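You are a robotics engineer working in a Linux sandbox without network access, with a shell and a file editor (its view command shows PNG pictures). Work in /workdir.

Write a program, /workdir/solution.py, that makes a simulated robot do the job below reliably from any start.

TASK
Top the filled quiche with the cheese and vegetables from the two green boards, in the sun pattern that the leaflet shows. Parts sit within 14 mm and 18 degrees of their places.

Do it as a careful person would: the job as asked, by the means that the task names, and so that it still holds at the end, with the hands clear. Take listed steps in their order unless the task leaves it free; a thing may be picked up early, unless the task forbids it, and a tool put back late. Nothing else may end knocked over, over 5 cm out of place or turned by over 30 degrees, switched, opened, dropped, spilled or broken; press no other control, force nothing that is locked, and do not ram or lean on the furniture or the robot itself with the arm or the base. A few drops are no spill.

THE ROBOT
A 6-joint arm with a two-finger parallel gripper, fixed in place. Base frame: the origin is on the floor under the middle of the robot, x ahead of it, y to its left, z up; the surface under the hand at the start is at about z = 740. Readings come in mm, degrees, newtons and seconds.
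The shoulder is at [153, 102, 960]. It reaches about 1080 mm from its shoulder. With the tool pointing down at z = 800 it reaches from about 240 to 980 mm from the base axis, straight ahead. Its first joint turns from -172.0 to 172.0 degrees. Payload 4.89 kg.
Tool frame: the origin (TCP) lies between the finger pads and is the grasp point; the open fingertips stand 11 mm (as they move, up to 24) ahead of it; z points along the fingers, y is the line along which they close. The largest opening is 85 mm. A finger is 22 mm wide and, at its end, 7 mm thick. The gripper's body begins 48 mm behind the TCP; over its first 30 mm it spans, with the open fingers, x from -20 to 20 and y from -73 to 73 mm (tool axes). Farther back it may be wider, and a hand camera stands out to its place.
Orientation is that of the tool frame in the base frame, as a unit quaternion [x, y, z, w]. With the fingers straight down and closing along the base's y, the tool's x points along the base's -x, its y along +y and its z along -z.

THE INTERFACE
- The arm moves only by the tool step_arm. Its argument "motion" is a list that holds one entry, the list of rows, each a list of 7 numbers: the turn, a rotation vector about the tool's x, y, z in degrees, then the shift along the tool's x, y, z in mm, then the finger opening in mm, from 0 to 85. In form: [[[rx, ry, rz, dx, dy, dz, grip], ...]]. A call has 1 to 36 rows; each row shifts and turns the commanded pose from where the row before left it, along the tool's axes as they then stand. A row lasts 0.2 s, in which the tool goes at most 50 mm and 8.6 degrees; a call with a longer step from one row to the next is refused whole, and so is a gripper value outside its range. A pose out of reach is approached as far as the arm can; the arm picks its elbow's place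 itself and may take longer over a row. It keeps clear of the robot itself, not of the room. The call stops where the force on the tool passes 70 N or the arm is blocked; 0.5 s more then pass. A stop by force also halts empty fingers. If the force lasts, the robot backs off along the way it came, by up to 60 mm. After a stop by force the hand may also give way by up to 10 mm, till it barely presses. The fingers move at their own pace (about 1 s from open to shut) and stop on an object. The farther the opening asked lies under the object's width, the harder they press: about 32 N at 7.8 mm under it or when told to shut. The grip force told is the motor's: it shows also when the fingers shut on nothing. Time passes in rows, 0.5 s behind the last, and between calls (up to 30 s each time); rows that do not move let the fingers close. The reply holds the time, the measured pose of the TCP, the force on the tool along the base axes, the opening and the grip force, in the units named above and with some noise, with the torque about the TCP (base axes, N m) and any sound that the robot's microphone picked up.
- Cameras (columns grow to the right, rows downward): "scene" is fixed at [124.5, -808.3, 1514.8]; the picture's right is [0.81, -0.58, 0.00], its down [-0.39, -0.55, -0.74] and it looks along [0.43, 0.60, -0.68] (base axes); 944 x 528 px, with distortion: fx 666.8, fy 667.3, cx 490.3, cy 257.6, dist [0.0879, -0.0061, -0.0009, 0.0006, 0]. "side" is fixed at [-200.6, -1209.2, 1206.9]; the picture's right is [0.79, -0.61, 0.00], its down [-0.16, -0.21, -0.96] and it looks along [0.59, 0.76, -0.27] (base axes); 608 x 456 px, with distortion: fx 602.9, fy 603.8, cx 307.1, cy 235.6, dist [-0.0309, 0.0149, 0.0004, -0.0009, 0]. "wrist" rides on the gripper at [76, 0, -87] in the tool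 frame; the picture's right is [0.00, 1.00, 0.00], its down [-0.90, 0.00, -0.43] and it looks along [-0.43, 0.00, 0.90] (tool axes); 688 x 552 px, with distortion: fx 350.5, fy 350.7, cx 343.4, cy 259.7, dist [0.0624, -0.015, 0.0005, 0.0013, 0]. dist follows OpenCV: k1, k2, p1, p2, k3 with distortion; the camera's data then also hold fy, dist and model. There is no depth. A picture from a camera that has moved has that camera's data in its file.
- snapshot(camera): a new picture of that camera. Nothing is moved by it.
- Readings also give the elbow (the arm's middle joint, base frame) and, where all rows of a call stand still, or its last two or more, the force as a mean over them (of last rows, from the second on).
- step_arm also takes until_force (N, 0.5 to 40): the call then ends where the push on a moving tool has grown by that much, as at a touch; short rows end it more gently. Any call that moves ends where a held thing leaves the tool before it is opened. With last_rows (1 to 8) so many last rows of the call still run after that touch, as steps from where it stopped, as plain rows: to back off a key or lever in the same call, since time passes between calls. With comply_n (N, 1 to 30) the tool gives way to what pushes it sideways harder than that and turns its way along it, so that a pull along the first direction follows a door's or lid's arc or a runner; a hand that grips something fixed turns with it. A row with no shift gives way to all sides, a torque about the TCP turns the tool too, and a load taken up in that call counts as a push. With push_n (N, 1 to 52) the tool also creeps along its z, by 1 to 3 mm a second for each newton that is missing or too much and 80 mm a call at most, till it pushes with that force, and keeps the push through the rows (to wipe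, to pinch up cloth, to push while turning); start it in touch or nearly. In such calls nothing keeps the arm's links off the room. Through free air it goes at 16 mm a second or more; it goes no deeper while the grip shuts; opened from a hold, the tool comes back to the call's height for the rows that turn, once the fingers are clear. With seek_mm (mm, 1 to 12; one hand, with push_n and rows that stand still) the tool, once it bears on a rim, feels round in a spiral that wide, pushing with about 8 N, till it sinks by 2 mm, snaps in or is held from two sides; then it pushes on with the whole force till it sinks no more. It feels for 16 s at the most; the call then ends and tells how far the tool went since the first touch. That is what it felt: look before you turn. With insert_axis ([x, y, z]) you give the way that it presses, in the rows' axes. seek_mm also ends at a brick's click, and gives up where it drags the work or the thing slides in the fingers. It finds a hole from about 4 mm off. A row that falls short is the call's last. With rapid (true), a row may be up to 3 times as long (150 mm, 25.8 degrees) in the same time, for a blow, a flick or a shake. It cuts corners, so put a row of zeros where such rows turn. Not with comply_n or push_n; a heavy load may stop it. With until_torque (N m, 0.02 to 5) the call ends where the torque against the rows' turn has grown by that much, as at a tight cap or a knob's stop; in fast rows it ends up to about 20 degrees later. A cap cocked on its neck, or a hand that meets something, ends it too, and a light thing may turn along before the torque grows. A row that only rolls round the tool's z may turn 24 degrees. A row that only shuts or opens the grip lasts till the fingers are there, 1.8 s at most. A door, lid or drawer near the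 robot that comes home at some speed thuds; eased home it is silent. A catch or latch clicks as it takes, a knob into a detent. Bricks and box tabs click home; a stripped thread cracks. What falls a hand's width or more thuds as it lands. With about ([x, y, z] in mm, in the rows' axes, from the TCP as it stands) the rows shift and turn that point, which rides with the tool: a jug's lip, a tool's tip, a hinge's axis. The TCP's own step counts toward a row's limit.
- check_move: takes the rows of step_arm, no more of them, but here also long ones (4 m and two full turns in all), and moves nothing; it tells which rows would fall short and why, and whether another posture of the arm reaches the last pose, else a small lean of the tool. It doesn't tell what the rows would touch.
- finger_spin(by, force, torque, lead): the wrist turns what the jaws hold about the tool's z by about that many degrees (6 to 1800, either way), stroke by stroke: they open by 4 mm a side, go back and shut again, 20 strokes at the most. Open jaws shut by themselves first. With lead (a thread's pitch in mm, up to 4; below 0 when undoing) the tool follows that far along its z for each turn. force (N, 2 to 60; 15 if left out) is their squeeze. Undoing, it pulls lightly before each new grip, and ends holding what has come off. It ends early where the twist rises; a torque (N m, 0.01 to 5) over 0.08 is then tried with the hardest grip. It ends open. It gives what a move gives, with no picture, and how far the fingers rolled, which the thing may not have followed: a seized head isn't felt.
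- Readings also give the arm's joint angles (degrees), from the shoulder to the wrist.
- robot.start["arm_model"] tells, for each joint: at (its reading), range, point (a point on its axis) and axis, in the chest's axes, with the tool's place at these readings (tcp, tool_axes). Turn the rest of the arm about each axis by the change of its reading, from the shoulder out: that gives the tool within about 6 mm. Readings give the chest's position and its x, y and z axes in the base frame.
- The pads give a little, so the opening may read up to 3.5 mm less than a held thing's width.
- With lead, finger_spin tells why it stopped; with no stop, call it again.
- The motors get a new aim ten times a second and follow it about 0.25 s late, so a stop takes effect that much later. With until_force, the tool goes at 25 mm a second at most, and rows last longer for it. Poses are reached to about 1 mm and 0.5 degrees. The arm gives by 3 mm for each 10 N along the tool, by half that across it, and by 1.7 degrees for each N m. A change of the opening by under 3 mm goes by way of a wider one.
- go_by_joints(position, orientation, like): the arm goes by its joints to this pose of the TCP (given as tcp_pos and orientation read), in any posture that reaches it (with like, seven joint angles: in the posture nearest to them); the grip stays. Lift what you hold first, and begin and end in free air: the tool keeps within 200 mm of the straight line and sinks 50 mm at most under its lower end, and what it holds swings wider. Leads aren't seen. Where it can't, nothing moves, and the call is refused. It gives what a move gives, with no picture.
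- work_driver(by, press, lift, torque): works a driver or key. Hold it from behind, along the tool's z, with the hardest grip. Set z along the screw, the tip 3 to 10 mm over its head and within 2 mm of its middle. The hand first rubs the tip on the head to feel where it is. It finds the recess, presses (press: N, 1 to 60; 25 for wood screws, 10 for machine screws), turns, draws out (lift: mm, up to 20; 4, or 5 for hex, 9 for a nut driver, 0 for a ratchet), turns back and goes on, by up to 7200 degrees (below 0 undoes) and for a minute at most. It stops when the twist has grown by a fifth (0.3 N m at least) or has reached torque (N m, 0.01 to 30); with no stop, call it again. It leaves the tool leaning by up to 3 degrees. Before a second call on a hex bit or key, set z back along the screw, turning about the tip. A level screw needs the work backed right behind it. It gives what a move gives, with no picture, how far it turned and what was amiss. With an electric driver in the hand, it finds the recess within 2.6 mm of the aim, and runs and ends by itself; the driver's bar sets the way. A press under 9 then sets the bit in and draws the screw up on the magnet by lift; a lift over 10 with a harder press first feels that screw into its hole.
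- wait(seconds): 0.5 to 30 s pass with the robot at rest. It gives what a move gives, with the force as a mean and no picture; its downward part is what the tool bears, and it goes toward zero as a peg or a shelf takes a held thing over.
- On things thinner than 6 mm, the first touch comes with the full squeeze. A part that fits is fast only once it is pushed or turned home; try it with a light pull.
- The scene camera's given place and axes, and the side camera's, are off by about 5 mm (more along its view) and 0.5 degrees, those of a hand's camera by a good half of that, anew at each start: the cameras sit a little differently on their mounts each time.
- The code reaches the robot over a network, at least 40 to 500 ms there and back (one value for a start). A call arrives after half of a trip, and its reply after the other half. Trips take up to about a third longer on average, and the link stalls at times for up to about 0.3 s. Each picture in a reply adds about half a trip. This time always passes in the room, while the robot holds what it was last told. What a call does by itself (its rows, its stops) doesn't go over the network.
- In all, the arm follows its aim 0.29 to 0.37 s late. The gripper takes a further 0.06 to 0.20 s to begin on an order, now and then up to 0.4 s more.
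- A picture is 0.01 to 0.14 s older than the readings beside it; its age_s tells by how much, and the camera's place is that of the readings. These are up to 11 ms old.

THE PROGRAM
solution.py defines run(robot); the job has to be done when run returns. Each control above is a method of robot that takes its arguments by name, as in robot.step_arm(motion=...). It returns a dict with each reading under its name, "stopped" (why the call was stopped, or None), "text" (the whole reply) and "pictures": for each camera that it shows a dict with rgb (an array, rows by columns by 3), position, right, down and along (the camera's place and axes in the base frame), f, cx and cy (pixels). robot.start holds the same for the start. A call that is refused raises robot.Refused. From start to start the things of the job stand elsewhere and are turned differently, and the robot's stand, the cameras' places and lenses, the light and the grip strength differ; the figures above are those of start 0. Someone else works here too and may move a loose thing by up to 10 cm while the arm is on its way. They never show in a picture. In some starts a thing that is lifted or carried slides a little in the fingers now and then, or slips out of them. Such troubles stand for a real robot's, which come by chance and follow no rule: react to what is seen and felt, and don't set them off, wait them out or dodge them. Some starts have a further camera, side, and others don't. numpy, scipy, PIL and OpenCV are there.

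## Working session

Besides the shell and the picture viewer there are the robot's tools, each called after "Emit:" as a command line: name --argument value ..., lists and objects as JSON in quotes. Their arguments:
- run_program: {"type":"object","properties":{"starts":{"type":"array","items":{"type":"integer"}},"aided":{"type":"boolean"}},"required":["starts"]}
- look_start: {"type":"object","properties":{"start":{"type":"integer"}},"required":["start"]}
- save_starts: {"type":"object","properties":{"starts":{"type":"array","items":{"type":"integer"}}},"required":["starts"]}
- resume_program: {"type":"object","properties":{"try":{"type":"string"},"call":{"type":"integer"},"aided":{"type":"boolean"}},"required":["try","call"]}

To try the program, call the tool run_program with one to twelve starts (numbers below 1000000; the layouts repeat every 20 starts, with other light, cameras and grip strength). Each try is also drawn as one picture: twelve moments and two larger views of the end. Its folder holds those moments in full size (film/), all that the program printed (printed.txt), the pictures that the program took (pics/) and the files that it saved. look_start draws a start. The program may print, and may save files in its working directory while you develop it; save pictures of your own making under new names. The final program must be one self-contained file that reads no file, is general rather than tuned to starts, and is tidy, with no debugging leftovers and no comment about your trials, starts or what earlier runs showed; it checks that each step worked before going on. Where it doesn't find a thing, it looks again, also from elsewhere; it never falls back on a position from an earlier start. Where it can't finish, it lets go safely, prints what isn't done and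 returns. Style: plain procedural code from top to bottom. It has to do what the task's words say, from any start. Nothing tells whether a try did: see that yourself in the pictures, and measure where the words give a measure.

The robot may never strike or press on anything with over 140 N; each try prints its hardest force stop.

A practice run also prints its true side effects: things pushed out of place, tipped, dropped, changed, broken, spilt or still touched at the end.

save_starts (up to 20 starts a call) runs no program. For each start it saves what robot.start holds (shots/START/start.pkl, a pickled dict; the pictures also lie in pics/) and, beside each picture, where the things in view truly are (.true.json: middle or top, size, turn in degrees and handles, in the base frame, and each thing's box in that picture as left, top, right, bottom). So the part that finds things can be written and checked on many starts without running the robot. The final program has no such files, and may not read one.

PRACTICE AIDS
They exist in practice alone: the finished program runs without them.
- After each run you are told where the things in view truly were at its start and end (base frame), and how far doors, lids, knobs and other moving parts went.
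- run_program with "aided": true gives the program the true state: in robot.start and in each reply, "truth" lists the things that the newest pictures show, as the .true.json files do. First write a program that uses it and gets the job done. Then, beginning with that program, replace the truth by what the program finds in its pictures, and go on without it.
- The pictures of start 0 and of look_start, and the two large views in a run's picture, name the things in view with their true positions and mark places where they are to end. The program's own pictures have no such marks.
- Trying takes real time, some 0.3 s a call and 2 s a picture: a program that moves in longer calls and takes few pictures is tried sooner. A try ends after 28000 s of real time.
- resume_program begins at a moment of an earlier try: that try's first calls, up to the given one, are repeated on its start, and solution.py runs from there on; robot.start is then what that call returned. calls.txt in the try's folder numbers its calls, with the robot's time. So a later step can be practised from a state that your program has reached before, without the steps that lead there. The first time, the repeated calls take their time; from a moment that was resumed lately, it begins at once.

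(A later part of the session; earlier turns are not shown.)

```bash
            found = best_fit(job, other, views)
            if found.quality > 0.55 and not same_part(found, part):
                other.p, other.R = found.p, found.R
    for board in job.boards:
        if gap(board, part.p) < 60:
            found = fit(job, board, views, (5, 3, 2), (1, 1, 0.02, 0.02, 0.02, 0.3))
            board.p, board.R = found.p, found.R
    return True


# ---------------------------------------------------------------- the pattern

def slots(job, kind):
    """Where the parts of a kind belong: the point that each lies on, and its turn."""
    radius, first, height = PATTERN[kind]
    angles = first + 72 * np.arange(COUNT[kind])
    return [Record(p=np.r_[job.dish.p[:2], FILLING_Z + height] + radius * heading(a), R=turn(a * Z)) for a in angles]


def sits_in(part, slot):
    error = part.p - slot.p - SIZE[part.kind][2] / 2 * Z
    askew = length(turn_vector(part.R @ slot.R.T)) if part.kind == 'pepper' else tilt(part.R)
    return length(error[:2]) < 7 and abs(error[2]) < 4 and askew < 10


def slot_of(job, part):
    return next((slot for slot in slots(job, part.kind) if sits_in(part, slot)), None)


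def open_slots(job, kind):
    parts = [part for part in job.parts if part.kind == kind]
    return [slot for slot in slots(job, kind) if not any(sits_in(part, slot) for part in parts)]


def clear_spots(job, part):
    """Points on the boards with plenty of room, where a part can be put down to be gripped afresh."""
    points = np.concatenate([placed(board.p, board.R, grid(range(-100, 101, 20), range(-60, 61, 20), (4.5,)))
                             for board in job.boards])
    room = np.min([gap(item, points) for item in job.parts + [job.dish, job.leaflet] if item is not part], axis=0)
    score = (np.minimum(room, 80) - length(points - part.p) / 20 - np.maximum(length(points - SHOULDER) - 780, 0) / 3
             - 100 * (length(points - part.p) < 30))
    return points[np.argsort(-score)[:6:2]]


def goals_for(job, part, aside):
    """Where the part may go: to an open slot, or to a clear spot if it has to be turned or gripped otherwise."""
    every = range(0, 360, 15)
    others = [other for other in job.parts if other is not part]
    places = []
    for slot in [] if aside else open_slots(job, part.kind):
        body = placed(slot.p + SIZE[part.kind][2] / 2 * Z, slot.R, SHAPE[part.kind].rim * 0.9)
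        if all(gap(other, body).min() > 0 for other in others):
            places.append((slot.p, slot.R, (0,) if part.kind == 'pepper' else every, 0))
    for point in clear_spots(job, part):
        places.append((point, np.eye(3), every[::2], 12))
        if part.kind == 'pepper' and tilt(part.R) > 135:    # turned over by way of its hollow side
            places += [(point, turn(-90 * X), every[::2], 12), (point, turn(180 * X), every[::2], 35)]
        elif part.kind == 'pepper' and tilt(part.R) > 45:
            places.append((point, turn(90 * np.sign(part.R[2, 1]) * X), every[::2], 35))
    return goal_set(part.kind, places)


# ---------------------------------------------------------------- moving one part

def holding(job):
    return job.opening > job.grip + 1.2


def pick_up(job, part, plan):
    """Grips the part as planned, after a last look that it is still there, and lifts it."""
    job.grip = plan.opening
    travel(job, plan.p + HOVER * way_out(plan.R), plan.R)
    seen = fit(job, part, [look(job)], (4, 3, 2, 1.5), (3, 3, 0.2, 0.5, 0.5, 5))
    print('  hover', (seen.p - part.p).round(1), round(seen.quality, 2))  # DEV
    if seen.quality < 0.3 or length(seen.p - part.p) > 4:
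        raise Trouble(f'the {part.kind} is not where it was')
    left = lower(job, plan.p + (seen.p - part.p) * (0.7, 0.7, 0), plan.R)
    if left > 2.5:
        raise Trouble('the fingers came down on something')
    set_grip(job, plan.width - SQUEEZE)
    print('  left', round(left, 1), 'grip', job.grip, job.opening)  # DEV
    if not holding(job) or job.opening > plan.width + 5:
        set_grip(job, plan.opening)
        raise Trouble(f'the fingers missed the {part.kind}')
    job.parts.remove(part)
    job.load = thing(part.kind, plan.R.T @ (part.p - plan.p), plan.R.T @ part.R)
    back_off(job, HOVER)


def held_part(job):
    return thing(job.load.kind, job.p + job.R @ job.load.p, job.R @ job.load.R)


def put_down(job, part, plan, aside):
    """Carries the held part to its goal, allows for how it now sits in the fingers, and lets it go there."""
    place = plan.place
    for _ in range(3):
        if not holding(job):
            raise Trouble(f'the {part.kind} slipped out of the fingers')
        travel(job, place.p + HOVER * way_out(place.R), place.R, placed(job.load.p, job.load.R, SHAPE[part.kind].points[::17]))
        view = look(job)
        if length((place.part_p - job.dish.p)[:2]) < CRUST_RADIUS and not move_dish(job, job.dish, [view]):
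            move_dish(job, spot_dish(job, [view]) or job.dish, [view])
        seen = fit(job, held_part(job), [view], (8, 5, 3, 2, 1.5), (3, 3, 1.5, 6, 6, 6))
        print('  in hand', (job.R.T @ (seen.p - held_part(job).p)).round(1), turn_vector(job.R.T @ seen.R @ job.load.R.T).round(), round(seen.quality, 2), job.opening, 'dish', job.dish.p.round(1), round(job.dish.quality, 2))  # DEV
        if seen.quality > 0.45:
            job.load.p = job.R.T @ (seen.p - job.p)
            if length(turn_vector(job.R.T @ seen.R @ job.load.R.T)) > 9 or part.kind == 'pepper':
                job.load.R = settle_turn(job, seen)
        goals = goals_for(job, part, aside)
        goals.cost += length(goals.p - place.part_p) / 50 + length(turn_vector(goals.R @ place.part_R.T)) / 30
        hold_R = job.load.R.T
        better = plan_place(job, goals, -hold_R @ job.load.p, hold_R, plan.width, job.parts) or place
        near = length(better.p - place.p) < 12 and length(turn_vector(better.R @ place.R.T)) < 16
        place = better
        if near:
            break
    left = lower(job, place.p, place.R, beyond=3)
    print('  down', place.part_p.round(1), 'left', round(left, 1), job.opening)  # DEV
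    lost = not holding(job)
    set_grip(job, plan.width + RELEASE)
    job.load = None
    part.p, part.R = place.part_p, place.part_R
    job.parts.append(part)
    back_off(job, HOVER + 10)


def settle_turn(job, seen):
    """The held part's turn in the tool frame. The pads keep it from rolling, so only the rest is believed."""
    change = turn_vector(job.R.T @ seen.R @ job.load.R.T)
    return turn(change * (0, abs(change[1]) > 8, 1)) @ job.load.R


def move_part(job, part, aside=False):
    """Takes a part to its slot or, if need be, a step toward it. A part that is in the way goes aside first."""
    others = [other for other in job.parts if other is not part]
    goals = goals_for(job, part, aside)
    plan = plan_transfer(job, part, goals, others)
    if not aside and (not plan or plan.cost > 25):
        for other in sorted(others, key=lambda other: length(other.p - part.p))[:2]:
            if length(other.p - part.p) < 70 and not slot_of(job, other):
                freed = plan_transfer(job, part, goals, [rest for rest in others if rest is not other])
                if freed and (not plan or freed.cost < plan.cost - 10) and examine(job, other):
                    return move_part(job, other, aside=True)
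    if not plan:
        raise Trouble(f'the {part.kind} cannot be gripped where it lies')
    print(f'plan {part.kind} cost {plan.cost:.1f} w {plan.width:.0f} open {plan.opening:.0f} lean {tilt(-plan.R):.0f} j6 {posture(plan.p, plan.R).last:.0f} -> {plan.place.part_p.round()} tilt {tilt(plan.place.part_R):.0f} lean {tilt(-plan.place.R):.0f} cost {plan.place.cost:.1f} drop {plan.place.drop}')  # DEV
    pick_up(job, part, plan)
    put_down(job, part, plan, aside)
    examine(job, part, 2)


def recover(job):
    """After a trouble: lets go of what is still held where the hand is, and lifts the hand clear."""
    if job.load:
        fallen = held_part(job)
        if holding(job):
            follow(job, [(np.r_[job.p[:2], TABLE_Z], job.R)], pace=2, until_force=2)
            fallen = held_part(job)
            set_grip(job, job.opening + 3 + RELEASE)
        fallen.p[2] = FILLING_Z + 5 if length((fallen.p - job.dish.p)[:2]) < 125 else BOARD_Z
        job.parts.append(fallen)
        job.load = None
    back_off(job, HOVER)


# ---------------------------------------------------------------- the job

def lay(job, kind):
    """Fills all the slots of one kind. Returns whether that succeeded."""
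    searches = 0
    for _ in range(6 + 4 * COUNT[kind]):
        if not open_slots(job, kind):
            return True
        loose = [part for part in job.parts if part.kind == kind and not slot_of(job, part)]
        try:
            if loose:
                part = min(loose, key=lambda part: length(part.p - job.dish.p) + 300 * getattr(part, 'tries', 0))
                if examine(job, part) and not slot_of(job, part):
                    move_part(job, part)
            elif searches < 4:
                searches += 1
                survey(job)
            else:
                break
        except Trouble as trouble:
            print(f'Starting over, because {trouble}.')
            if loose:
                part.tries = getattr(part, 'tries', 0) + 1
            recover(job)
    return not open_slots(job, kind)


def check_pattern(job):
    """Looks at the whole quiche and notes anew where the parts on it lie."""
    views = []
    for side in (-70, 0, 70):
        job.grip = 85.0
        travel(job, job.dish.p + (25 - 0.7 * abs(side), side, 130), DOWN)
        views.append(look(job))
    move_dish(job, job.dish, views)
    for part in list(job.parts):
        if slot_of(job, part) and part.kind not in ('aubergine', 'cheese'):
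            seen = fit(job, part, views, (4, 3, 2, 1.5), LEVEL)
            print('  final', part.kind, (seen.p - slot_of(job, part).p).round(1), round(seen.quality, 2))  # DEV
            if seen.quality < 0.5 or not slot_of(job, seen):
                examine(job, part)


def run(robot):
    job = Record(robot=robot, grip=85.0, load=None, parts=[], phantoms=[], boards=[], table=None, leaflet=None, surveys=0)
    note_readings(job, robot.start)
    job.mount = (robot.start['pictures']['wrist']['position'] - job.p) @ job.R
    try:
        find_dish(job)
        survey(job)
        for _ in range(3):
            if not all(lay(job, kind) for kind in COUNT):
                break
            check_pattern(job)
            if not any(open_slots(job, kind) for kind in COUNT):
                break
        fly(job, np.r_[job.dish.p[:2] - (130, 0), 980], DOWN)
    except (Trouble, robot.Refused) as trouble:
        print(f'Stopping, because {trouble}.')
        recover(job)
    missing = [f'{len(open_slots(job, kind))} x {kind}' for kind in COUNT if open_slots(job, kind)] if job.table else ['everything']
    print('Not in place: ' + ', '.join(missing) if missing else 'The quiche is topped.')
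    return job  # DEV
E
python - <<'E'
s=open('/workdir/src/a_base.py').read()
s=s.replace("FACE_ONLY = ","# Per kind, in the leaflet's order: distance from the middle, bearing of the first, height over the filling.\nPATTERN = {'aubergine': (0, 0, 0), 'cheese': (0, 0, 10), 'courgette': (0, 0, 20),\n           'pepper': (70.5, 36, 0), 'tomato': (76.5, 0, 0), 'olive': (77, 0, 9)}\nLOOKOUT_Z = 1050.0\nFACE_ONLY = ")
open('/workdir/src/a_base.py','w').write(s)
E
cat > dev/t9.py <<'E'
from h import *
for run in RUNS:
    if len(sys.argv)>1 and run[-2:] not in sys.argv[1:]: continue
    V=[load(run,f'sv{i}') for i in range(6)]
    job=Record(wood=wood_colour(V[1:2]),mount=MOUNT[run],p=np.array([600,0,1000.]),R=DOWN,opening=85,grip=85)
    job.dish=spot_dish(job,V[1:2]); job.boards=spot_boards(job,V); job.table=spot_table(job,V); job.leaflet=spot_leaflet(job,V)
    job.parts=[]
    for i,t in enumerate(truth(run)):
        k=kind_of(t['name'])
        if k=='dish': continue
        W=[load(run,f'p{i:02d}_{j}') for j in range(3) if os.path.exists(f'{run}/p{i:02d}_{j}.pkl')]
        job.parts.append(best_fit(job,thing(k,t['centre'],turn(t['yaw']*Z)),W) if W and t['tilt'] else thing(k,t['centre'],turn(t['yaw']*Z)))
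    print(run)
    for k in COUNT:
        for part in [p for p in job.parts if p.kind==k]:
          for n in range(4):
            t0=time.time(); vp=viewpoints(job,part.p,3); paths=[]
            for p,R in vp: paths.append(plan_path(job,p,R,np.zeros((0,3))) is not None); job.p,job.R=p,R
            t1=time.time(); plan=plan_transfer(job,part,goals_for(job,part,False),[o for o in job.parts if o is not part]); t2=time.time()
            if not plan: print('  NONE',k,part.p.round(),tilt(part.R).round()); break
            for q in (plan,plan.place):
                p=q.p+HOVER*way_out(q.R); paths.append(plan_path(job,p,q.R,np.zeros((0,3))) is not None); job.p,job.R=p,q.R
            if plan.cost>6 or not all(paths) or len(vp)<3 or t2-t0>3: print(f'  {k} {part.p.round()} tilt {tilt(part.R):.0f} cost {plan.cost:.1f} w {plan.width:.0f} open {plan.opening:.0f} lean {tilt(-plan.R):.0f} -> {(plan.place.part_p-job.dish.p).round()} tilt {tilt(plan.place.part_R):.0f} lean {tilt(-plan.place.R):.0f} cost {plan.place.cost:.1f} drop {plan.place.drop}',''.join('.' if x else 'X' for x in paths),round(t1-t0,1),round(t2-t1,1))
            part.p,part.R=plan.place.part_p,plan.place.part_R
            if slot_of(job,part): break
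E
time python dev/t9.py t1 t9 18 27 28
```

```text
/workdir/runs/004_start1
  pepper [ 492. -442.  747.] tilt 90 cost 35.7 w 64 open 82 lean 60 -> [-22. -67.  12.] tilt 0 lean 30 cost 17.1 drop 5.0 ..... 0.0 1.0
  tomato [582. 277. 751.] tilt 12 cost 2.4 w 52 open 70 lean 12 -> [24. 73. 12.] tilt 0 lean 0 cost 1.9 drop 2.5 ..... 0.1 3.5
/workdir/runs/004_start18
  pepper [ 771. -464.  744.] tilt 180 cost 37.8 w 12 open 30 lean 0 -> [ -60. -291.   -1.] tilt 180 lean 0 cost 35.0 drop 0.0 ..... 0.1 0.8
  pepper [ 716. -342.  754.] tilt 180 cost 45.9 w 64 open 82 lean 30 -> [ -60. -251.   -1.] tilt 180 lean 30 cost 37.2 drop 0.0 ..... 0.0 1.3
  pepper [ 716. -302.  754.] tilt 180 cost 36.7 w 12 open 30 lean 0 -> [ -80. -211.   -1.] tilt 180 lean 0 cost 35.0 drop 0.0 ..... 0.0 0.7
  pepper [ 696. -262.  754.] tilt 180 cost 36.5 w 12 open 30 lean 0 -> [ -40. -211.   -1.] tilt 180 lean 0 cost 35.0 drop 0.0 ..... 0.0 1.2
  tomato [952. 441. 744.] tilt 0 cost 6.7 w 52 open 70 lean 20 -> [76.  0. 12.] tilt 0 lean 20 cost 0.8 drop 0.0 ..... 0.1 0.2
  olive [ 595. -342.  749.] tilt 90 cost 25.0 w 17 open 35 lean 40 -> [-62. -45.  20.] tilt 0 lean 50 cost 18.2 drop 5.0 ..... 0.0 8.5
/workdir/runs/004_start9
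  pepper [ 948. -339.  744.] tilt 0 cost 14.4 w 64 open 82 lean 10 -> [-22. -67.  12.] tilt 0 lean 10 cost 7.5 drop 5.0 ..... 0.1 0.3
  pepper [ 637. -406.  744.] tilt 180 cost 36.7 w 12 open 30 lean 0 -> [ -39. -332.   -1.] tilt 180 lean 0 cost 35.1 drop 0.0 ..... 0.0 1.0
  pepper [ 686. -332.  753.] tilt 180 cost 45.9 w 64 open 82 lean 30 -> [   1. -331.   -1.] tilt 180 lean 30 cost 37.2 drop 0.0 ..... 0.0 1.2
  pepper [ 726. -332.  753.] tilt 180 cost 36.7 w 12 open 30 lean 0 -> [  21. -291.   -1.] tilt 180 lean 0 cost 35.0 drop 0.0 ..... 0.0 0.4
  pepper [ 746. -292.  753.] tilt 180 cost 45.9 w 64 open 82 lean 30 -> [ -19. -272.   -1.] tilt 180 lean 30 cost 37.2 drop 0.0 ..... 0.0 1.2
  tomato [610. 398. 749.] tilt 9 cost 2.4 w 52 open 70 lean 9 -> [76.  0. 12.] tilt 0 lean 0 cost 1.8 drop 2.5 ..... 0.1 3.4
  tomato [973. 360. 744.] tilt 0 cost 6.8 w 52 open 70 lean 20 -> [24. 73. 12.] tilt 0 lean 20 cost 0.9 drop 0.0 ..... 0.1 0.4
/workdir/runs/006_start27
  NONE pepper [1023. -428.  744.] 0.0
  pepper [ 843. -570.  744.] tilt 0 cost 7.6 w 12 open 30 lean 20 -> [57. 41. 12.] tilt 0 lean 20 cost 1.0 drop 0.0 ..... 0.1 0.2
/workdir/runs/006_start28
  pepper [ 996. -381.  744.] tilt 0 cost 20.7 w 64 open 82 lean 30 -> [-22.  67.  12.] tilt 0 lean 30 cost 10.0 drop 0.0 ..... 0.1 0.2
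  pepper [ 901. -588.  744.] tilt 0 cost 13.8 w 12 open 30 lean 30 -> [-22. -67.  12.] tilt 0 lean 30 cost 2.4 drop 0.0 ..... 0.1 0.1
real	1m29.667s
user	1m27.206s
sys	0m2.877s
```

```bash
cd /workdir; ls; ls src dev runs; wc src/*
```

```text
dev
pics
runs
shots
solution.py
src
start0
v
dev:
a.py
cal.py
cal2.py
core.py
crops.py
fing.py
h.py
leaf.py
lib0.py
lib1.py
mount.pkl
ol.pkl
shape.py
shape2.py
stats.py
t1.py
t2.py
t3.py
t4.py
t5.py
t6.py
t7.py
t8.py
t9.py
truemount.pkl

runs:
002_start18
003_start0
004_start1
004_start18
004_start9
005_start1
006_start20
006_start22
006_start23
006_start24
006_start25
006_start26
006_start27
006_start28
006_start30
006_start31
007_start12

src:
a_base.py
b_see.py
c_plan.py
d_move.py
e_job.py
  127   769  5360 src/a_base.py
  342  2497 18825 src/b_see.py
  225  1734 12243 src/c_plan.py
   66   318  2480 src/d_move.py
  341  1999 15985 src/e_job.py
 1101  7317 54893 total
```

```bash
cd /workdir; cat src/a_base.py src/b_see.py
```

```text
"""Tops the quiche in the sun pattern of the leaflet. Lengths are in mm, angles in degrees."""
from types import SimpleNamespace as Record

import cv2
import numpy as np
from scipy import ndimage
from scipy.spatial.transform import Rotation

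# Length, width and thickness of the things.
SIZE = {
    'aubergine': (56, 56, 10), 'cheese': (42, 42, 10), 'courgette': (31, 31, 10),
    'pepper': (64, 13, 9), 'tomato': (52, 52, 9), 'olive': (16.6, 16.6, 8),
    'board': (300, 205, 9), 'dish': (250, 250, 29), 'leaflet': (297, 420, 1),
}
COUNT = {'aubergine': 1, 'cheese': 1, 'courgette': 1, 'pepper': 5, 'tomato': 5, 'olive': 5}
# Things that are known by a pale face, and how far inside their outline that face ends.
FACE_INSET = {'aubergine': 1.4, 'cheese': 4.1, 'courgette': 1.0, 'dish': 4.0, 'leaflet': 0.0}
# Per kind, in the leaflet's order: distance from the middle, bearing of the first, height over the filling.
PATTERN = {'aubergine': (0, 0, 0), 'cheese': (0, 0, 10), 'courgette': (0, 0, 20),
           'pepper': (70.5, 36, 0), 'tomato': (76.5, 0, 0), 'olive': (77, 0, 9)}
LOOKOUT_Z = 1050.0
FACE_ONLY = ('aubergine', 'courgette', 'dish', 'leaflet')
TABLE_Z = 740.0
BOARD_Z = TABLE_Z + SIZE['board'][2]
FILLING_Z = TABLE_Z + 22
LEVELS = (TABLE_Z, BOARD_Z, FILLING_Z, FILLING_Z + 9.5, FILLING_Z + 20)    # what a part may lie flat on
LEVEL = (20, 20, 10, 0.05, 0.05, 30)    # the doubt about a thing that is known to lie level
CRUST_RADIUS = 113
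LEAFLET_SLOPE = 56.5
X, Y, Z = np.eye(3)

# The arm: where its first two axes meet, how far it stretches from there, and the tool pointing down.
SHOULDER = np.array([60.0, 0.0, 960.0])
STRETCH = 812
DOWN = np.diag([-1.0, 1.0, -1.0])
# Balls (x, y, z, radius in the tool frame) that enclose the gripper's body, its camera and the flange.
BODY = np.array([(0, 0, -80, 40), (0, 50, -62, 27), (0, -50, -62, 27), (0, 0, -120, 45), (0, 0, -160, 45),
                 (0, 0, -200, 48), (0, 0, -245, 52), (0, 0, -280, 48), (85, 0, -100, 26), (55, 0, -120, 25),
                 (-38, 0, -106, 28)], float)
SQUEEZE = 6     # how far under a part's width the fingers are told to shut
RELEASE = 6     # how far over it they open to let go
HOVER = 30      # how far over a grip the hand stops to look


# ---------------------------------------------------------------- geometry

def turn(vector):
    """Rotation matrix (or matrices) for a rotation vector in degrees."""
    return Rotation.from_rotvec(np.radians(vector)).as_matrix()


def turn_vector(matrix):
    return np.degrees(Rotation.from_matrix(matrix).as_rotvec())


def length(v):
    return np.linalg.norm(v, axis=-1)


def unit(v):
    return v / np.maximum(length(v), 1e-9)[..., None]


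def ramp(value, low, high):
    return np.clip((value - low) / (high - low), 0, 1)


def heading(angle):
    return np.array([np.cos(np.radians(angle)), np.sin(np.radians(angle)), 0.0])


def bearing(v):
    return np.degrees(np.arctan2(v[..., 1], v[..., 0]))


def tilt(R):
    return np.degrees(np.arccos(np.clip(R[..., 2, 2], -1, 1)))


def grid(*axes):
    return np.stack(np.meshgrid(*axes, indexing='ij'), -1).reshape(-1, len(axes)).astype(float)


def outline(kind):
    """Points round a thing's plan view, anticlockwise, with their outward normals."""
    long, wide, _ = SIZE[kind]
    if kind == 'pepper':    # bowed toward -y, both ends cut at the same slant
        s = np.linspace(-1, 1, 40)
        corners = np.r_[np.c_[31.2 * s - 1, 5.6 * abs(s) ** 2.5 - 6.7], np.c_[1 - 31.2 * s, 1.6 * s * s + 5.5]]
    elif long == wide:
        corners = np.array([heading(a)[:2] for a in range(360)]) * long / 2
    else:
        corners = np.array([(-1, -1), (1, -1), (1, 1), (-1, 1)]) * (long / 2, wide / 2)
    corners = np.r_[corners, corners[:1]]
    along = np.r_[0, np.cumsum(length(np.diff(corners, axis=0)))]
    fine = np.arange(0, along[-1], 0.1)
    points = np.c_[np.interp(fine, along, corners[:, 0]), np.interp(fine, along, corners[:, 1]), 0 * fine]
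    points = ndimage.gaussian_filter1d(points, 70 if kind == 'board' else 6, axis=0, mode='wrap')
    normals = unit(np.cross(np.roll(points, -1, 0) - np.roll(points, 1, 0), Z))
    progress = np.cumsum(max(40 / len(fine), 0.008) + 3 * length(normals - np.roll(normals, 1, 0)))
    keep = np.searchsorted(progress, np.arange(progress[-1] - 0.5))
    return points[keep], normals[keep]


def solid(kind):
    """Surface points and normals of a thing: its outline, drawn out to its thickness with round edges."""
    points, normals = outline(kind)
    bevel = {'olive': 3.5, 'pepper': 2.2, 'tomato': 1.8, 'leaflet': 0.5}.get(kind, 1.0)
    rise = np.radians(np.r_[np.arange(-90, 91, 7.5), 0, 0])[:, None, None]
    level = np.r_[np.sign(rise[:-2, 0, 0]), -0.7, 0.7][:, None, None]
    facing = np.cos(rise) * normals + np.sin(rise) * Z
    surface = points + bevel * (facing - normals) + level * (SIZE[kind][2] / 2 - bevel) * Z
    return Record(rim=points, rim_normals=normals, points=surface.reshape(-1, 3), normals=facing.reshape(-1, 3))


SHAPE = {kind: solid(kind) for kind in SIZE}


def thing(kind, p, R=np.eye(3), quality=0.0):
    return Record(kind=kind, p=np.array(p, float), R=R, quality=quality)


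def tip(opening):
    """How far the fingertips stand ahead of the TCP."""
    return np.interp(opening, (0, 20, 30, 40, 50, 60, 70, 85), (24, 24, 23.4, 22.2, 20.8, 18.7, 16.1, 10.8))


# ---------------------------------------------------------------- pictures

def make_view(picture, tool_p, tool_R, opening, mount):
    """A wrist picture with its camera, its colour features and the mask of what the hand leaves free."""
    axes = np.array([picture['right'], picture['down'], picture['along']], float).T
    logs = np.log(cv2.GaussianBlur(picture['rgb'].astype(np.float32), (0, 0), 0.6) + 6)
    view = Record(p=tool_p + tool_R @ mount, R=Rotation.from_matrix(axes).as_matrix(),
                  focal=np.array([picture['f'], picture['fy']]), centre=np.array([picture['cx'], picture['cy']]),
                  lens=picture['dist'], maps={},
                  colour=np.dstack([logs[..., 0] - logs[..., 1], logs[..., 1] - logs[..., 2], logs.mean(-1)]))
    view.free = np.ones(logs.shape[:2], np.uint8)
    view.free[-36:] = 0
    for side in (-1, 1):
        pad = grid((-12, 12), (opening / 2 - 0.7, opening / 2 + 9), (tip(opening) + 0.7, tip(opening) - 38))
        back = grid((-12, 12), (opening / 2 + 16,), (tip(opening) - 8,))
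        links = grid((-20, 20), (opening / 2 - 2, opening / 2 + 36), (tip(opening) - 38,))
        for piece in (np.r_[pad, back], np.r_[links, grid((-20, 20), (4, 75), (-50,))]):
            pixels = project(view, (piece * (1, side, 1)) @ tool_R.T + tool_p)
            cv2.fillConvexPoly(view.free, cv2.convexHull(pixels.astype(np.int32)), 0)
    return view


def project(view, points):
    local = (points - view.p) @ view.R
    flat = local[..., :2] / np.maximum(local[..., 2:], 1)
    x, y = flat[..., 0], flat[..., 1]
    k1, k2, p1, p2, _ = view.lens
    r2 = np.minimum(x * x + y * y, 2.0)
    skew = np.stack([2 * p1 * x * y + p2 * (r2 + 2 * x * x), p1 * (r2 + 2 * y * y) + 2 * p2 * x * y], -1)
    return np.clip((flat * (1 + r2 * (k1 + r2 * k2))[..., None] + skew) * view.focal + view.centre, -3000, 3000)


def sample(view, image, points):
    """The image's values where the points (rows by columns by 3) appear; NaN outside the picture."""
    pixels = project(view, points).astype(np.float32)
    return cv2.remap(image, pixels, None, cv2.INTER_LINEAR, borderValue=np.nan)


def wood_colour(views):
    """The table's colour, against which all other colours are judged."""
    colours = np.concatenate([view.colour[::4, ::4][view.free[::4, ::4] > 0] for view in views])
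    red, yellow, light = colours.T
    return np.median(colours[(red > 0.12) & (red < 0.5) & (yellow > 0.15) & (yellow < 0.8) & (light > 4.2)], axis=0)


def likeness(job, view, kind):
    """How much each pixel looks like the kind, from 0 to 1; NaN where the hand is in the way."""
    if kind not in view.maps:
        red, yellow, light = np.moveaxis(view.colour - job.wood, -1, 0)
        if kind == 'tomato':
            score = ramp(red, 0.12, 0.45) * ramp(-yellow, -1.0, -0.6)
        elif kind == 'pepper':
            score = ramp(yellow, 0.15, 0.8) * ramp(-red, -0.5, -0.3)
        elif kind == 'olive':
            score = (ramp(-yellow - 0.17 * np.minimum(light + 0.6, 0), 0.15, 0.33) * ramp(yellow, -0.55, -0.45)
                     * ramp(red, -0.38, -0.26) * ramp(-red, -0.4, -0.15) * ramp(-light, -0.3, 0.0))
        elif kind == 'board':
            score = ramp(-red, 0.2, 0.36) * ramp(-red - yellow, 0.3, 0.45) * ramp(yellow, -0.42, -0.3)
        elif kind == 'table':
            score = ramp(red, -0.13, -0.07) * ramp(yellow, -0.22, -0.14)
        elif kind in ('cheese', 'leaflet'):
            score = ramp(-yellow, 0.05, 0.32) * ramp(light, -0.6, -0.2) * ramp(red, -0.38, -0.27)
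        else:
            score = (ramp(-red, 0.02, 0.1) * ramp(light, -0.7, 0.0) * ramp(red + yellow, -0.52, -0.4)
                     * ramp(-yellow, -0.6, -0.4))
        if kind in ('tomato', 'pepper'):    # a highlight next to the colour belongs to it
            usual = cv2.medianBlur(np.uint8(40 * view.colour[..., 2]), 41) / np.float32(40)
            shine = ramp(view.colour[..., 2] - usual, 0.1, 0.3) * cv2.dilate(ramp(score, 0.3, 0.7), np.ones((11, 11)))
            score = np.maximum(score, shine * ramp(-yellow, -0.6, -0.3))
        if kind in ('tomato', 'pepper', 'olive'):
            score = cv2.morphologyEx(score, cv2.MORPH_CLOSE, cv2.getStructuringElement(cv2.MORPH_ELLIPSE, (9, 9)))
        view.maps[kind] = np.where(view.free > 0, score, np.nan).astype(np.float32)
    return view.maps[kind]


# ---------------------------------------------------------------- fitting shapes to pictures

def contour(item, view):
    """Points on the thing that make its edge in this view, and the directions straight out of that edge."""
    shape = SHAPE[item.kind]
    eye = (view.p - item.p) @ item.R
    grazing = (abs((unit(eye - shape.points) * shape.normals).sum(1)) < 0.066) & (item.kind not in FACE_ONLY)
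    points, normals = shape.points[grazing], shape.normals[grazing]
    if item.kind in FACE_INSET:
        face = shape.rim - FACE_INSET[item.kind] * shape.rim_normals + np.sign(eye[2]) * SIZE[item.kind][2] / 2 * Z
        points = np.r_[points, face]
        normals = np.r_[normals, unit(np.cross(np.cross(Z, shape.rim_normals), eye - face)) * np.sign(eye[2])]
    return points @ item.R.T + item.p, normals @ item.R.T


def edge_offsets(view, image, points, normals, reach):
    """For each point: how far along its normal the image falls off, how sharply, and whether it is in view."""
    steps = np.linspace(-reach - 1, reach + 1, 41)
    profile = sample(view, image, points[:, None] + steps[:, None] * normals[:, None])
    seen = np.isfinite(profile).all(1)
    pixel = length(points.mean(0) - view.p) / view.focal[0] / (steps[1] - steps[0])
    drop = -ndimage.gaussian_filter1d(np.nan_to_num(profile), max(0.7, pixel), axis=1, order=1, mode='nearest')
    drop *= 3.5 * max(0.7, pixel)
    best = np.clip((drop * (1 - 0.5 * (steps / steps[-1]) ** 2)).argmax(1), 1, len(steps) - 2)
    before, peak, after = (drop[np.arange(len(best)), best + k] for k in (-1, 0, 1))
    between = np.clip(0.5 * (after - before) / np.maximum(2 * peak - before - after, 1e-6), -1, 1)
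    return steps[best] + between * (steps[1] - steps[0]), ramp(peak, 0.05, 0.4) * seen, seen


def fit(job, guess, views, reaches=(6, 4, 3, 2, 1.5, 1.5), doubt=(20, 20, 10, 30, 30, 30)):
    """Shifts and turns the guess till its edges meet those in the views.

    doubt tells how far off the guess may be, along and about x, y and z. The result's quality
    is the share of its edge that the pictures confirm, times the share of its face with its colour."""
    item = thing(guess.kind, guess.p, guess.R)
    stiffness = np.diag(4 / np.square(doubt))
    for reach in reaches:
        rows, offsets, weights, faces = [], [], [], []
        for view in views:
            image = likeness(job, view, item.kind)
            points, normals = contour(item, view)
            offset, strength, seen = edge_offsets(view, image, points, normals, reach)
            blur = max(length(item.p - view.p) / view.focal[0], reach / 3)
            rows.append(np.c_[normals, np.radians(np.cross(points - item.p, normals))][seen])
            offsets.append(offset[seen])
            weights.append((strength / (1 + (offset / (1.5 * blur)) ** 4))[seen])
            across = sample(view, image, points + np.multiply.outer((-2.5, 1, 2, 3), normals))
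            faces.append(np.nan_to_num(across[0] - across[1:].min(0))[seen])
        rows, offsets, weights, faces = map(np.concatenate, (rows, offsets, weights, faces))
        if len(rows) < 15:
            return thing(guess.kind, guess.p, guess.R)
        gone = np.r_[item.p - guess.p, turn_vector(item.R @ guess.R.T)]
        step = np.linalg.solve(rows.T * weights @ rows + stiffness, rows.T @ (weights * offsets) - stiffness @ gone)
        item.p, item.R = item.p + step[:3], turn(step[3:]) @ item.R
        item.quality = float(weights.mean() * ramp(faces.mean(), 0.05, 0.55))
    return item


def best_fit(job, guess, views):
    """Fits the part in each way that it may rest or lean, and returns the way that the pictures bear out best."""
    kind, level = guess.kind, turn(bearing(guess.R[:, 0]) * Z)
    rests, leans = [np.eye(3)], [turn(30 * heading(a)) for a in range(0, 360, 72)]
    if kind == 'pepper':
        rests = leans = [turn(end * Z) @ turn(roll * X) for roll in (0, 180, 90, -90) for end in (0, 180)]
    elif kind == 'olive':
        rests += [turn(90 * heading(a)) for a in range(0, 180, 45)]
    rest = max((fit(job, thing(kind, guess.p, level @ way), views, doubt=LEVEL) for way in rests),
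               key=lambda item: item.quality)
    starts = [thing(kind, guess.p, level @ way) for way in leans] + [rest, guess]
    lean = max((fit(job, start, views) for start in starts), key=lambda item: item.quality)
    underside = rest.p[2] + (SHAPE[kind].points @ rest.R[2]).min()
    borne = np.abs(underside - np.array(LEVELS)).min() < 2.3
    best = lean if lean.quality > rest.quality + (0.1 if borne else 0.0) else rest
    if kind != 'pepper' and best.R[2, 2] < 0:
        best.R = best.R @ turn(180 * X)
    best.dbg=(rest.quality,lean.quality,borne)
    return best


def find_mount(picture, tool_p, tool_R, opening):
    """The camera's true place on the hand, from where the open fingers stand against a bright ground."""
    mount = (picture['position'] - tool_p) @ tool_R
    inner, end, spread = opening / 2, tip(opening), np.linspace(0, 1, 6)
    edges = ((grid((8.8,), inner + 1.5 + 3.5 * spread, (end,)), Y, Z),
             (grid(11 * spread - 5, (inner + 0.1,), (end,)), X, -Y),
             (grid((-11,), (inner + 0.4,), end - 5 - 15 * spread), Z, -Y))
    for reach in (9, 6, 3, 2, 2):
        view = make_view(picture, tool_p, tool_R, opening, mount)
        dark = 1 - ramp(np.exp(view.colour[..., 2]), 50, 170)
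        rows, offsets = [], []
        for mirror in ((1, 1, 1), (1, -1, 1)):
            for points, along, outward in edges:
                normals = unit(np.cross(along, points * mirror - mount))
                normals *= np.sign(normals @ (outward * mirror))[:, None]
                found = edge_offsets(view, dark, (points * mirror) @ tool_R.T + tool_p, normals @ tool_R.T, reach)
                rows.append(normals.mean(0))
                offsets.append(np.median(found[0]))
        mount = mount - np.linalg.lstsq(np.array(rows), offsets, rcond=None)[0]
    return mount, float(np.abs(offsets).max())


# ---------------------------------------------------------------- finding things

def gap(item, points, upward=1.0):
    """Distance from the thing to the points, below 0 inside it. Height over its face counts upward-fold."""
    x, y, z = np.moveaxis((points - item.p) @ item.R, -1, 0)
    long, wide, thick = np.array(SIZE[item.kind]) / 2
    if item.kind == 'leaflet':    # with its prop, a wedge that ends under its top edge
        slope = np.radians(LEAFLET_SLOPE)
        return np.maximum.reduce([z, abs(y) - wide, abs(x) - long, (x - long) * np.cos(slope) - z * np.sin(slope) - 25])
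    if item.kind == 'pepper':
        s = np.minimum(abs(x) / long, 1)
        side = np.maximum.reduce([abs(x) - long, y - 5.5 - 1.4 * s * s, 5.6 * s ** 2.5 - 6.7 - y])
    elif long == wide:
        side = np.hypot(x, y) - long
    else:
        side = np.maximum(abs(x) - long, abs(y) - wide)
    distance = corner(side, upward * (abs(z) - thick))
    if item.kind == 'dish':
        hollow = corner(side + long - CRUST_RADIUS, upward * (FILLING_Z - item.p[2] - z))
        distance = np.maximum(distance, -hollow)
    return distance


def corner(a, b):
    """Distance from the overlap of two regions that meet at a right angle, given the distances from each."""
    return np.hypot(np.maximum(a, 0), np.maximum(b, 0)) + np.minimum(np.maximum(a, b), 0)


def floor_plan(centre, half, step):
    """A level grid of points round the centre, rows along x and columns along y."""
    xs, ys = (np.arange(-(h // step), h // step + 1) * step for h in half)
    return grid(xs, ys, (0,)).reshape(len(xs), len(ys), 3) + centre


def sightings(job, view, kind, plan):
    """Places on the plan where the view shows a patch of the kind's colour and outline, the likeliest first."""
    step, shape, inset = plan[1, 0, 0] - plan[0, 0, 0], SHAPE[kind], FACE_INSET.get(kind, -1.5)
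    patch = sample(view, likeness(job, view, kind), plan)
    inner, outer = np.nan_to_num(patch), cv2.erode(np.nan_to_num(patch, nan=0.5), np.ones((3, 3)))
    span = int(SIZE[kind][1] / step) | 1
    cells = np.argwhere(cv2.blur(inner, (span, span)) > 0.25)
    yaws = np.arange(0, 360, 12) if kind == 'pepper' else np.zeros(1)
    scores = np.zeros((len(yaws), len(cells)))
    for score, yaw in zip(scores, yaws):
        for image, offset, sign in ((inner, -max(inset, 0) - 1.7 * step, 1), (outer, step - inset, -1)):
            ring = np.round((shape.rim + offset * shape.rim_normals)[::2] @ turn(-yaw * Z) / step).astype(int)
            for i, j, _ in ring:
                score += sign * image.take((cells[:, 0] + i) * image.shape[1] + cells[:, 1] + j, mode='clip') / len(ring)
    best = np.zeros(patch.shape)
    best[tuple(cells.T)] = scores.max(0)
    peaks = ((best > 0.3) & (best == ndimage.maximum_filter(best, span)))[tuple(cells.T)]
    found = [thing(kind, plan[i, j], turn(yaws[score.argmax()] * Z), score.max())
             for (i, j), score in zip(cells[peaks], scores.T[peaks])]
    return sorted(found, key=lambda item: -item.quality)


def in_sight(job, eyes, point):
    """Whether neither the leaflet nor the dish stands between the eyes and the point."""
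    lines = point + 4 * Z + np.multiply.outer(np.linspace(0, 1, 50) ** 2, eyes - point)
    return (gap(job.leaflet, lines).min(0) > 3) & (gap(job.dish, lines).min(0) > 0)


def shows(job, view, item):
    """Whether the view has a clear sight of the thing's middle."""
    pixel = sample(view, likeness(job, view, item.kind), item.p[None, None])
    return np.isfinite(pixel).all() and in_sight(job, view.p, item.p)


def on_table(job, points):
    """How far the points lie inside the table's outline."""
    return (job.table.half - abs((points - job.table.p) @ job.table.R)[..., :2]).min(-1)


def same_part(a, b):
    return a.kind == b.kind and (gap(a, b.p) < 3 or length(a.p - b.p) < 12)


def spot(job, views, kind, centre, half):
    """The parts of one kind that the views show in an area, the surest first."""
    plan = floor_plan(centre * (1, 1, 0), half, 1.5)
    plan[..., 2] = BOARD_Z + 18 * ramp(-length((plan - job.dish.p)[..., :2]), -150, -115)
    seeds = []
    for view in views:
        seeds += [seed for seed in sightings(job, view, kind, plan)
                  if on_table(job, seed.p) > -4 and shows(job, view, seed)][:COUNT[kind] + 3]
    found = []
    for seed in sorted(seeds, key=lambda item: -item.quality):
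        if any(same_part(item, seed) and item.quality > 0.7 for item in found):
            continue
        near = sorted((view for view in views if shows(job, view, seed)), key=lambda view: length(view.p - seed.p))[:3]
        starts = [thing(kind, seed.p, seed.R @ turn(end * Z)) for end in ((0, 180) if kind == 'pepper' else (0,))]
        item = max((fit(job, start, near, (6, 4, 3, 2), (20, 20, 1.5, 10, 10, 20)) for start in starts),
                   key=lambda item: item.quality)
        if item.quality > 0.35 and on_table(job, item.p) > -3 and TABLE_Z - 5 < item.p[2] < FILLING_Z + 45:
            found.append(item)
    parts = []
    for item in sorted(found, key=lambda item: -item.quality):
        if not any(same_part(part, item) for part in parts):
            parts.append(item)
    return parts


def spot_dish(job, views):
    plan = floor_plan(np.array([700, 0, FILLING_Z + 7]), (400, 700), 4.0)
    seeds = [seed for view in views for seed in sightings(job, view, 'dish', plan)[:2]]
    fits = [refit(job, thing('dish', (*seed.p[:2], TABLE_Z + SIZE['dish'][2] / 2)), views) for seed in seeds]
    return max((item for item in fits if item.quality > 0.4), key=lambda item: item.quality, default=None)


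def refit(job, item, views):
    """Fits a thing that can only slide and turn on the table."""
    return fit(job, item, views, (12, 8, 5, 4, 4), (5, 5, 0.02, 0.02, 0.02, 2))


def mosaic(job, views, kind, plan):
    """The mean likeness of the plan's points over the views that show them."""
    patches = np.array([sample(view, likeness(job, view, kind), plan) for view in views])
    return np.nansum(patches, axis=0) / np.maximum(np.isfinite(patches).sum(0), 1)


def regions(mask, plan):
    """The points of each connected region of the mask, the largest region first."""
    labels, count = ndimage.label(ndimage.binary_opening(mask, iterations=2))
    return [plan[labels == k] for k in np.argsort(-np.bincount(labels.ravel())[1:])[:3] + 1]


def rectangle(points):
    """Middle, axes (x away from the robot) and half sides of the tightest rectangle round the points."""
    middle, _, angle = cv2.minAreaRect(points[:, :2].astype(np.float32))
    R = turn(((angle + 45) % 90 - 45) * Z)
    return Record(p=np.r_[middle, TABLE_Z], R=R, half=np.ptp(points @ R, axis=0)[:2] / 2)


def spot_boards(job, views):
    plan = floor_plan(np.r_[job.dish.p[:2], BOARD_Z], (500, 700), 2.0)
    boxes = [rectangle(points) for points in regions(mosaic(job, views, 'board', plan) > 0.5, plan)]
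    guesses = [thing('board', box.p + SIZE['board'][2] / 2 * Z, box.R @ turn(90 * box.half.argmax() * Z))
               for box in boxes if np.abs(2 * np.sort(box.half)[::-1] - SIZE['board'][:2]).max() < 25]
    return [refit(job, guess, views) for guess in guesses]


def spot_table(job, views):
    plan = floor_plan(np.r_[job.dish.p[:2], TABLE_Z], (700, 900), 2.0)
    wood = [points for points in regions(mosaic(job, views, 'table', plan) > 0.5, plan)
            if length(points - job.dish.p).min() < 300]
    return rectangle(np.concatenate(wood)) if wood else None


def spot_leaflet(job, views):
    """The leaflet, from its lower edge: the near border of the big white patch behind the dish."""
    plan = floor_plan(np.r_[job.dish.p[:2] + (280, 0), TABLE_Z], (150, 400), 2.0)
    rise = SIZE['leaflet'][0] / 2 * np.array([np.cos(np.radians(LEAFLET_SLOPE)), 0, np.sin(np.radians(LEAFLET_SLOPE))])
    white = ndimage.binary_closing(mosaic(job, views, 'leaflet', plan) > 0.5, iterations=3)
    for points in regions(white, plan)[:1]:
        yaw = min(range(-35, 36), key=lambda a: np.ptp(np.sort(points @ heading(a))[10:1000]))
        R = turn(yaw * Z)
        local = points @ R
        foot = np.sort(local[:, 0])[40]
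        ends = local[local[:, 0] < foot + 12, 1]
        guess = thing('leaflet', R @ (np.array([foot, (ends.min() + ends.max()) / 2, TABLE_Z]) + rise),
                      R @ turn(-LEAFLET_SLOPE * Y))
        if abs(np.ptp(ends) - SIZE['leaflet'][1]) < 50:
            return refit(job, guess, views)
    return None
```

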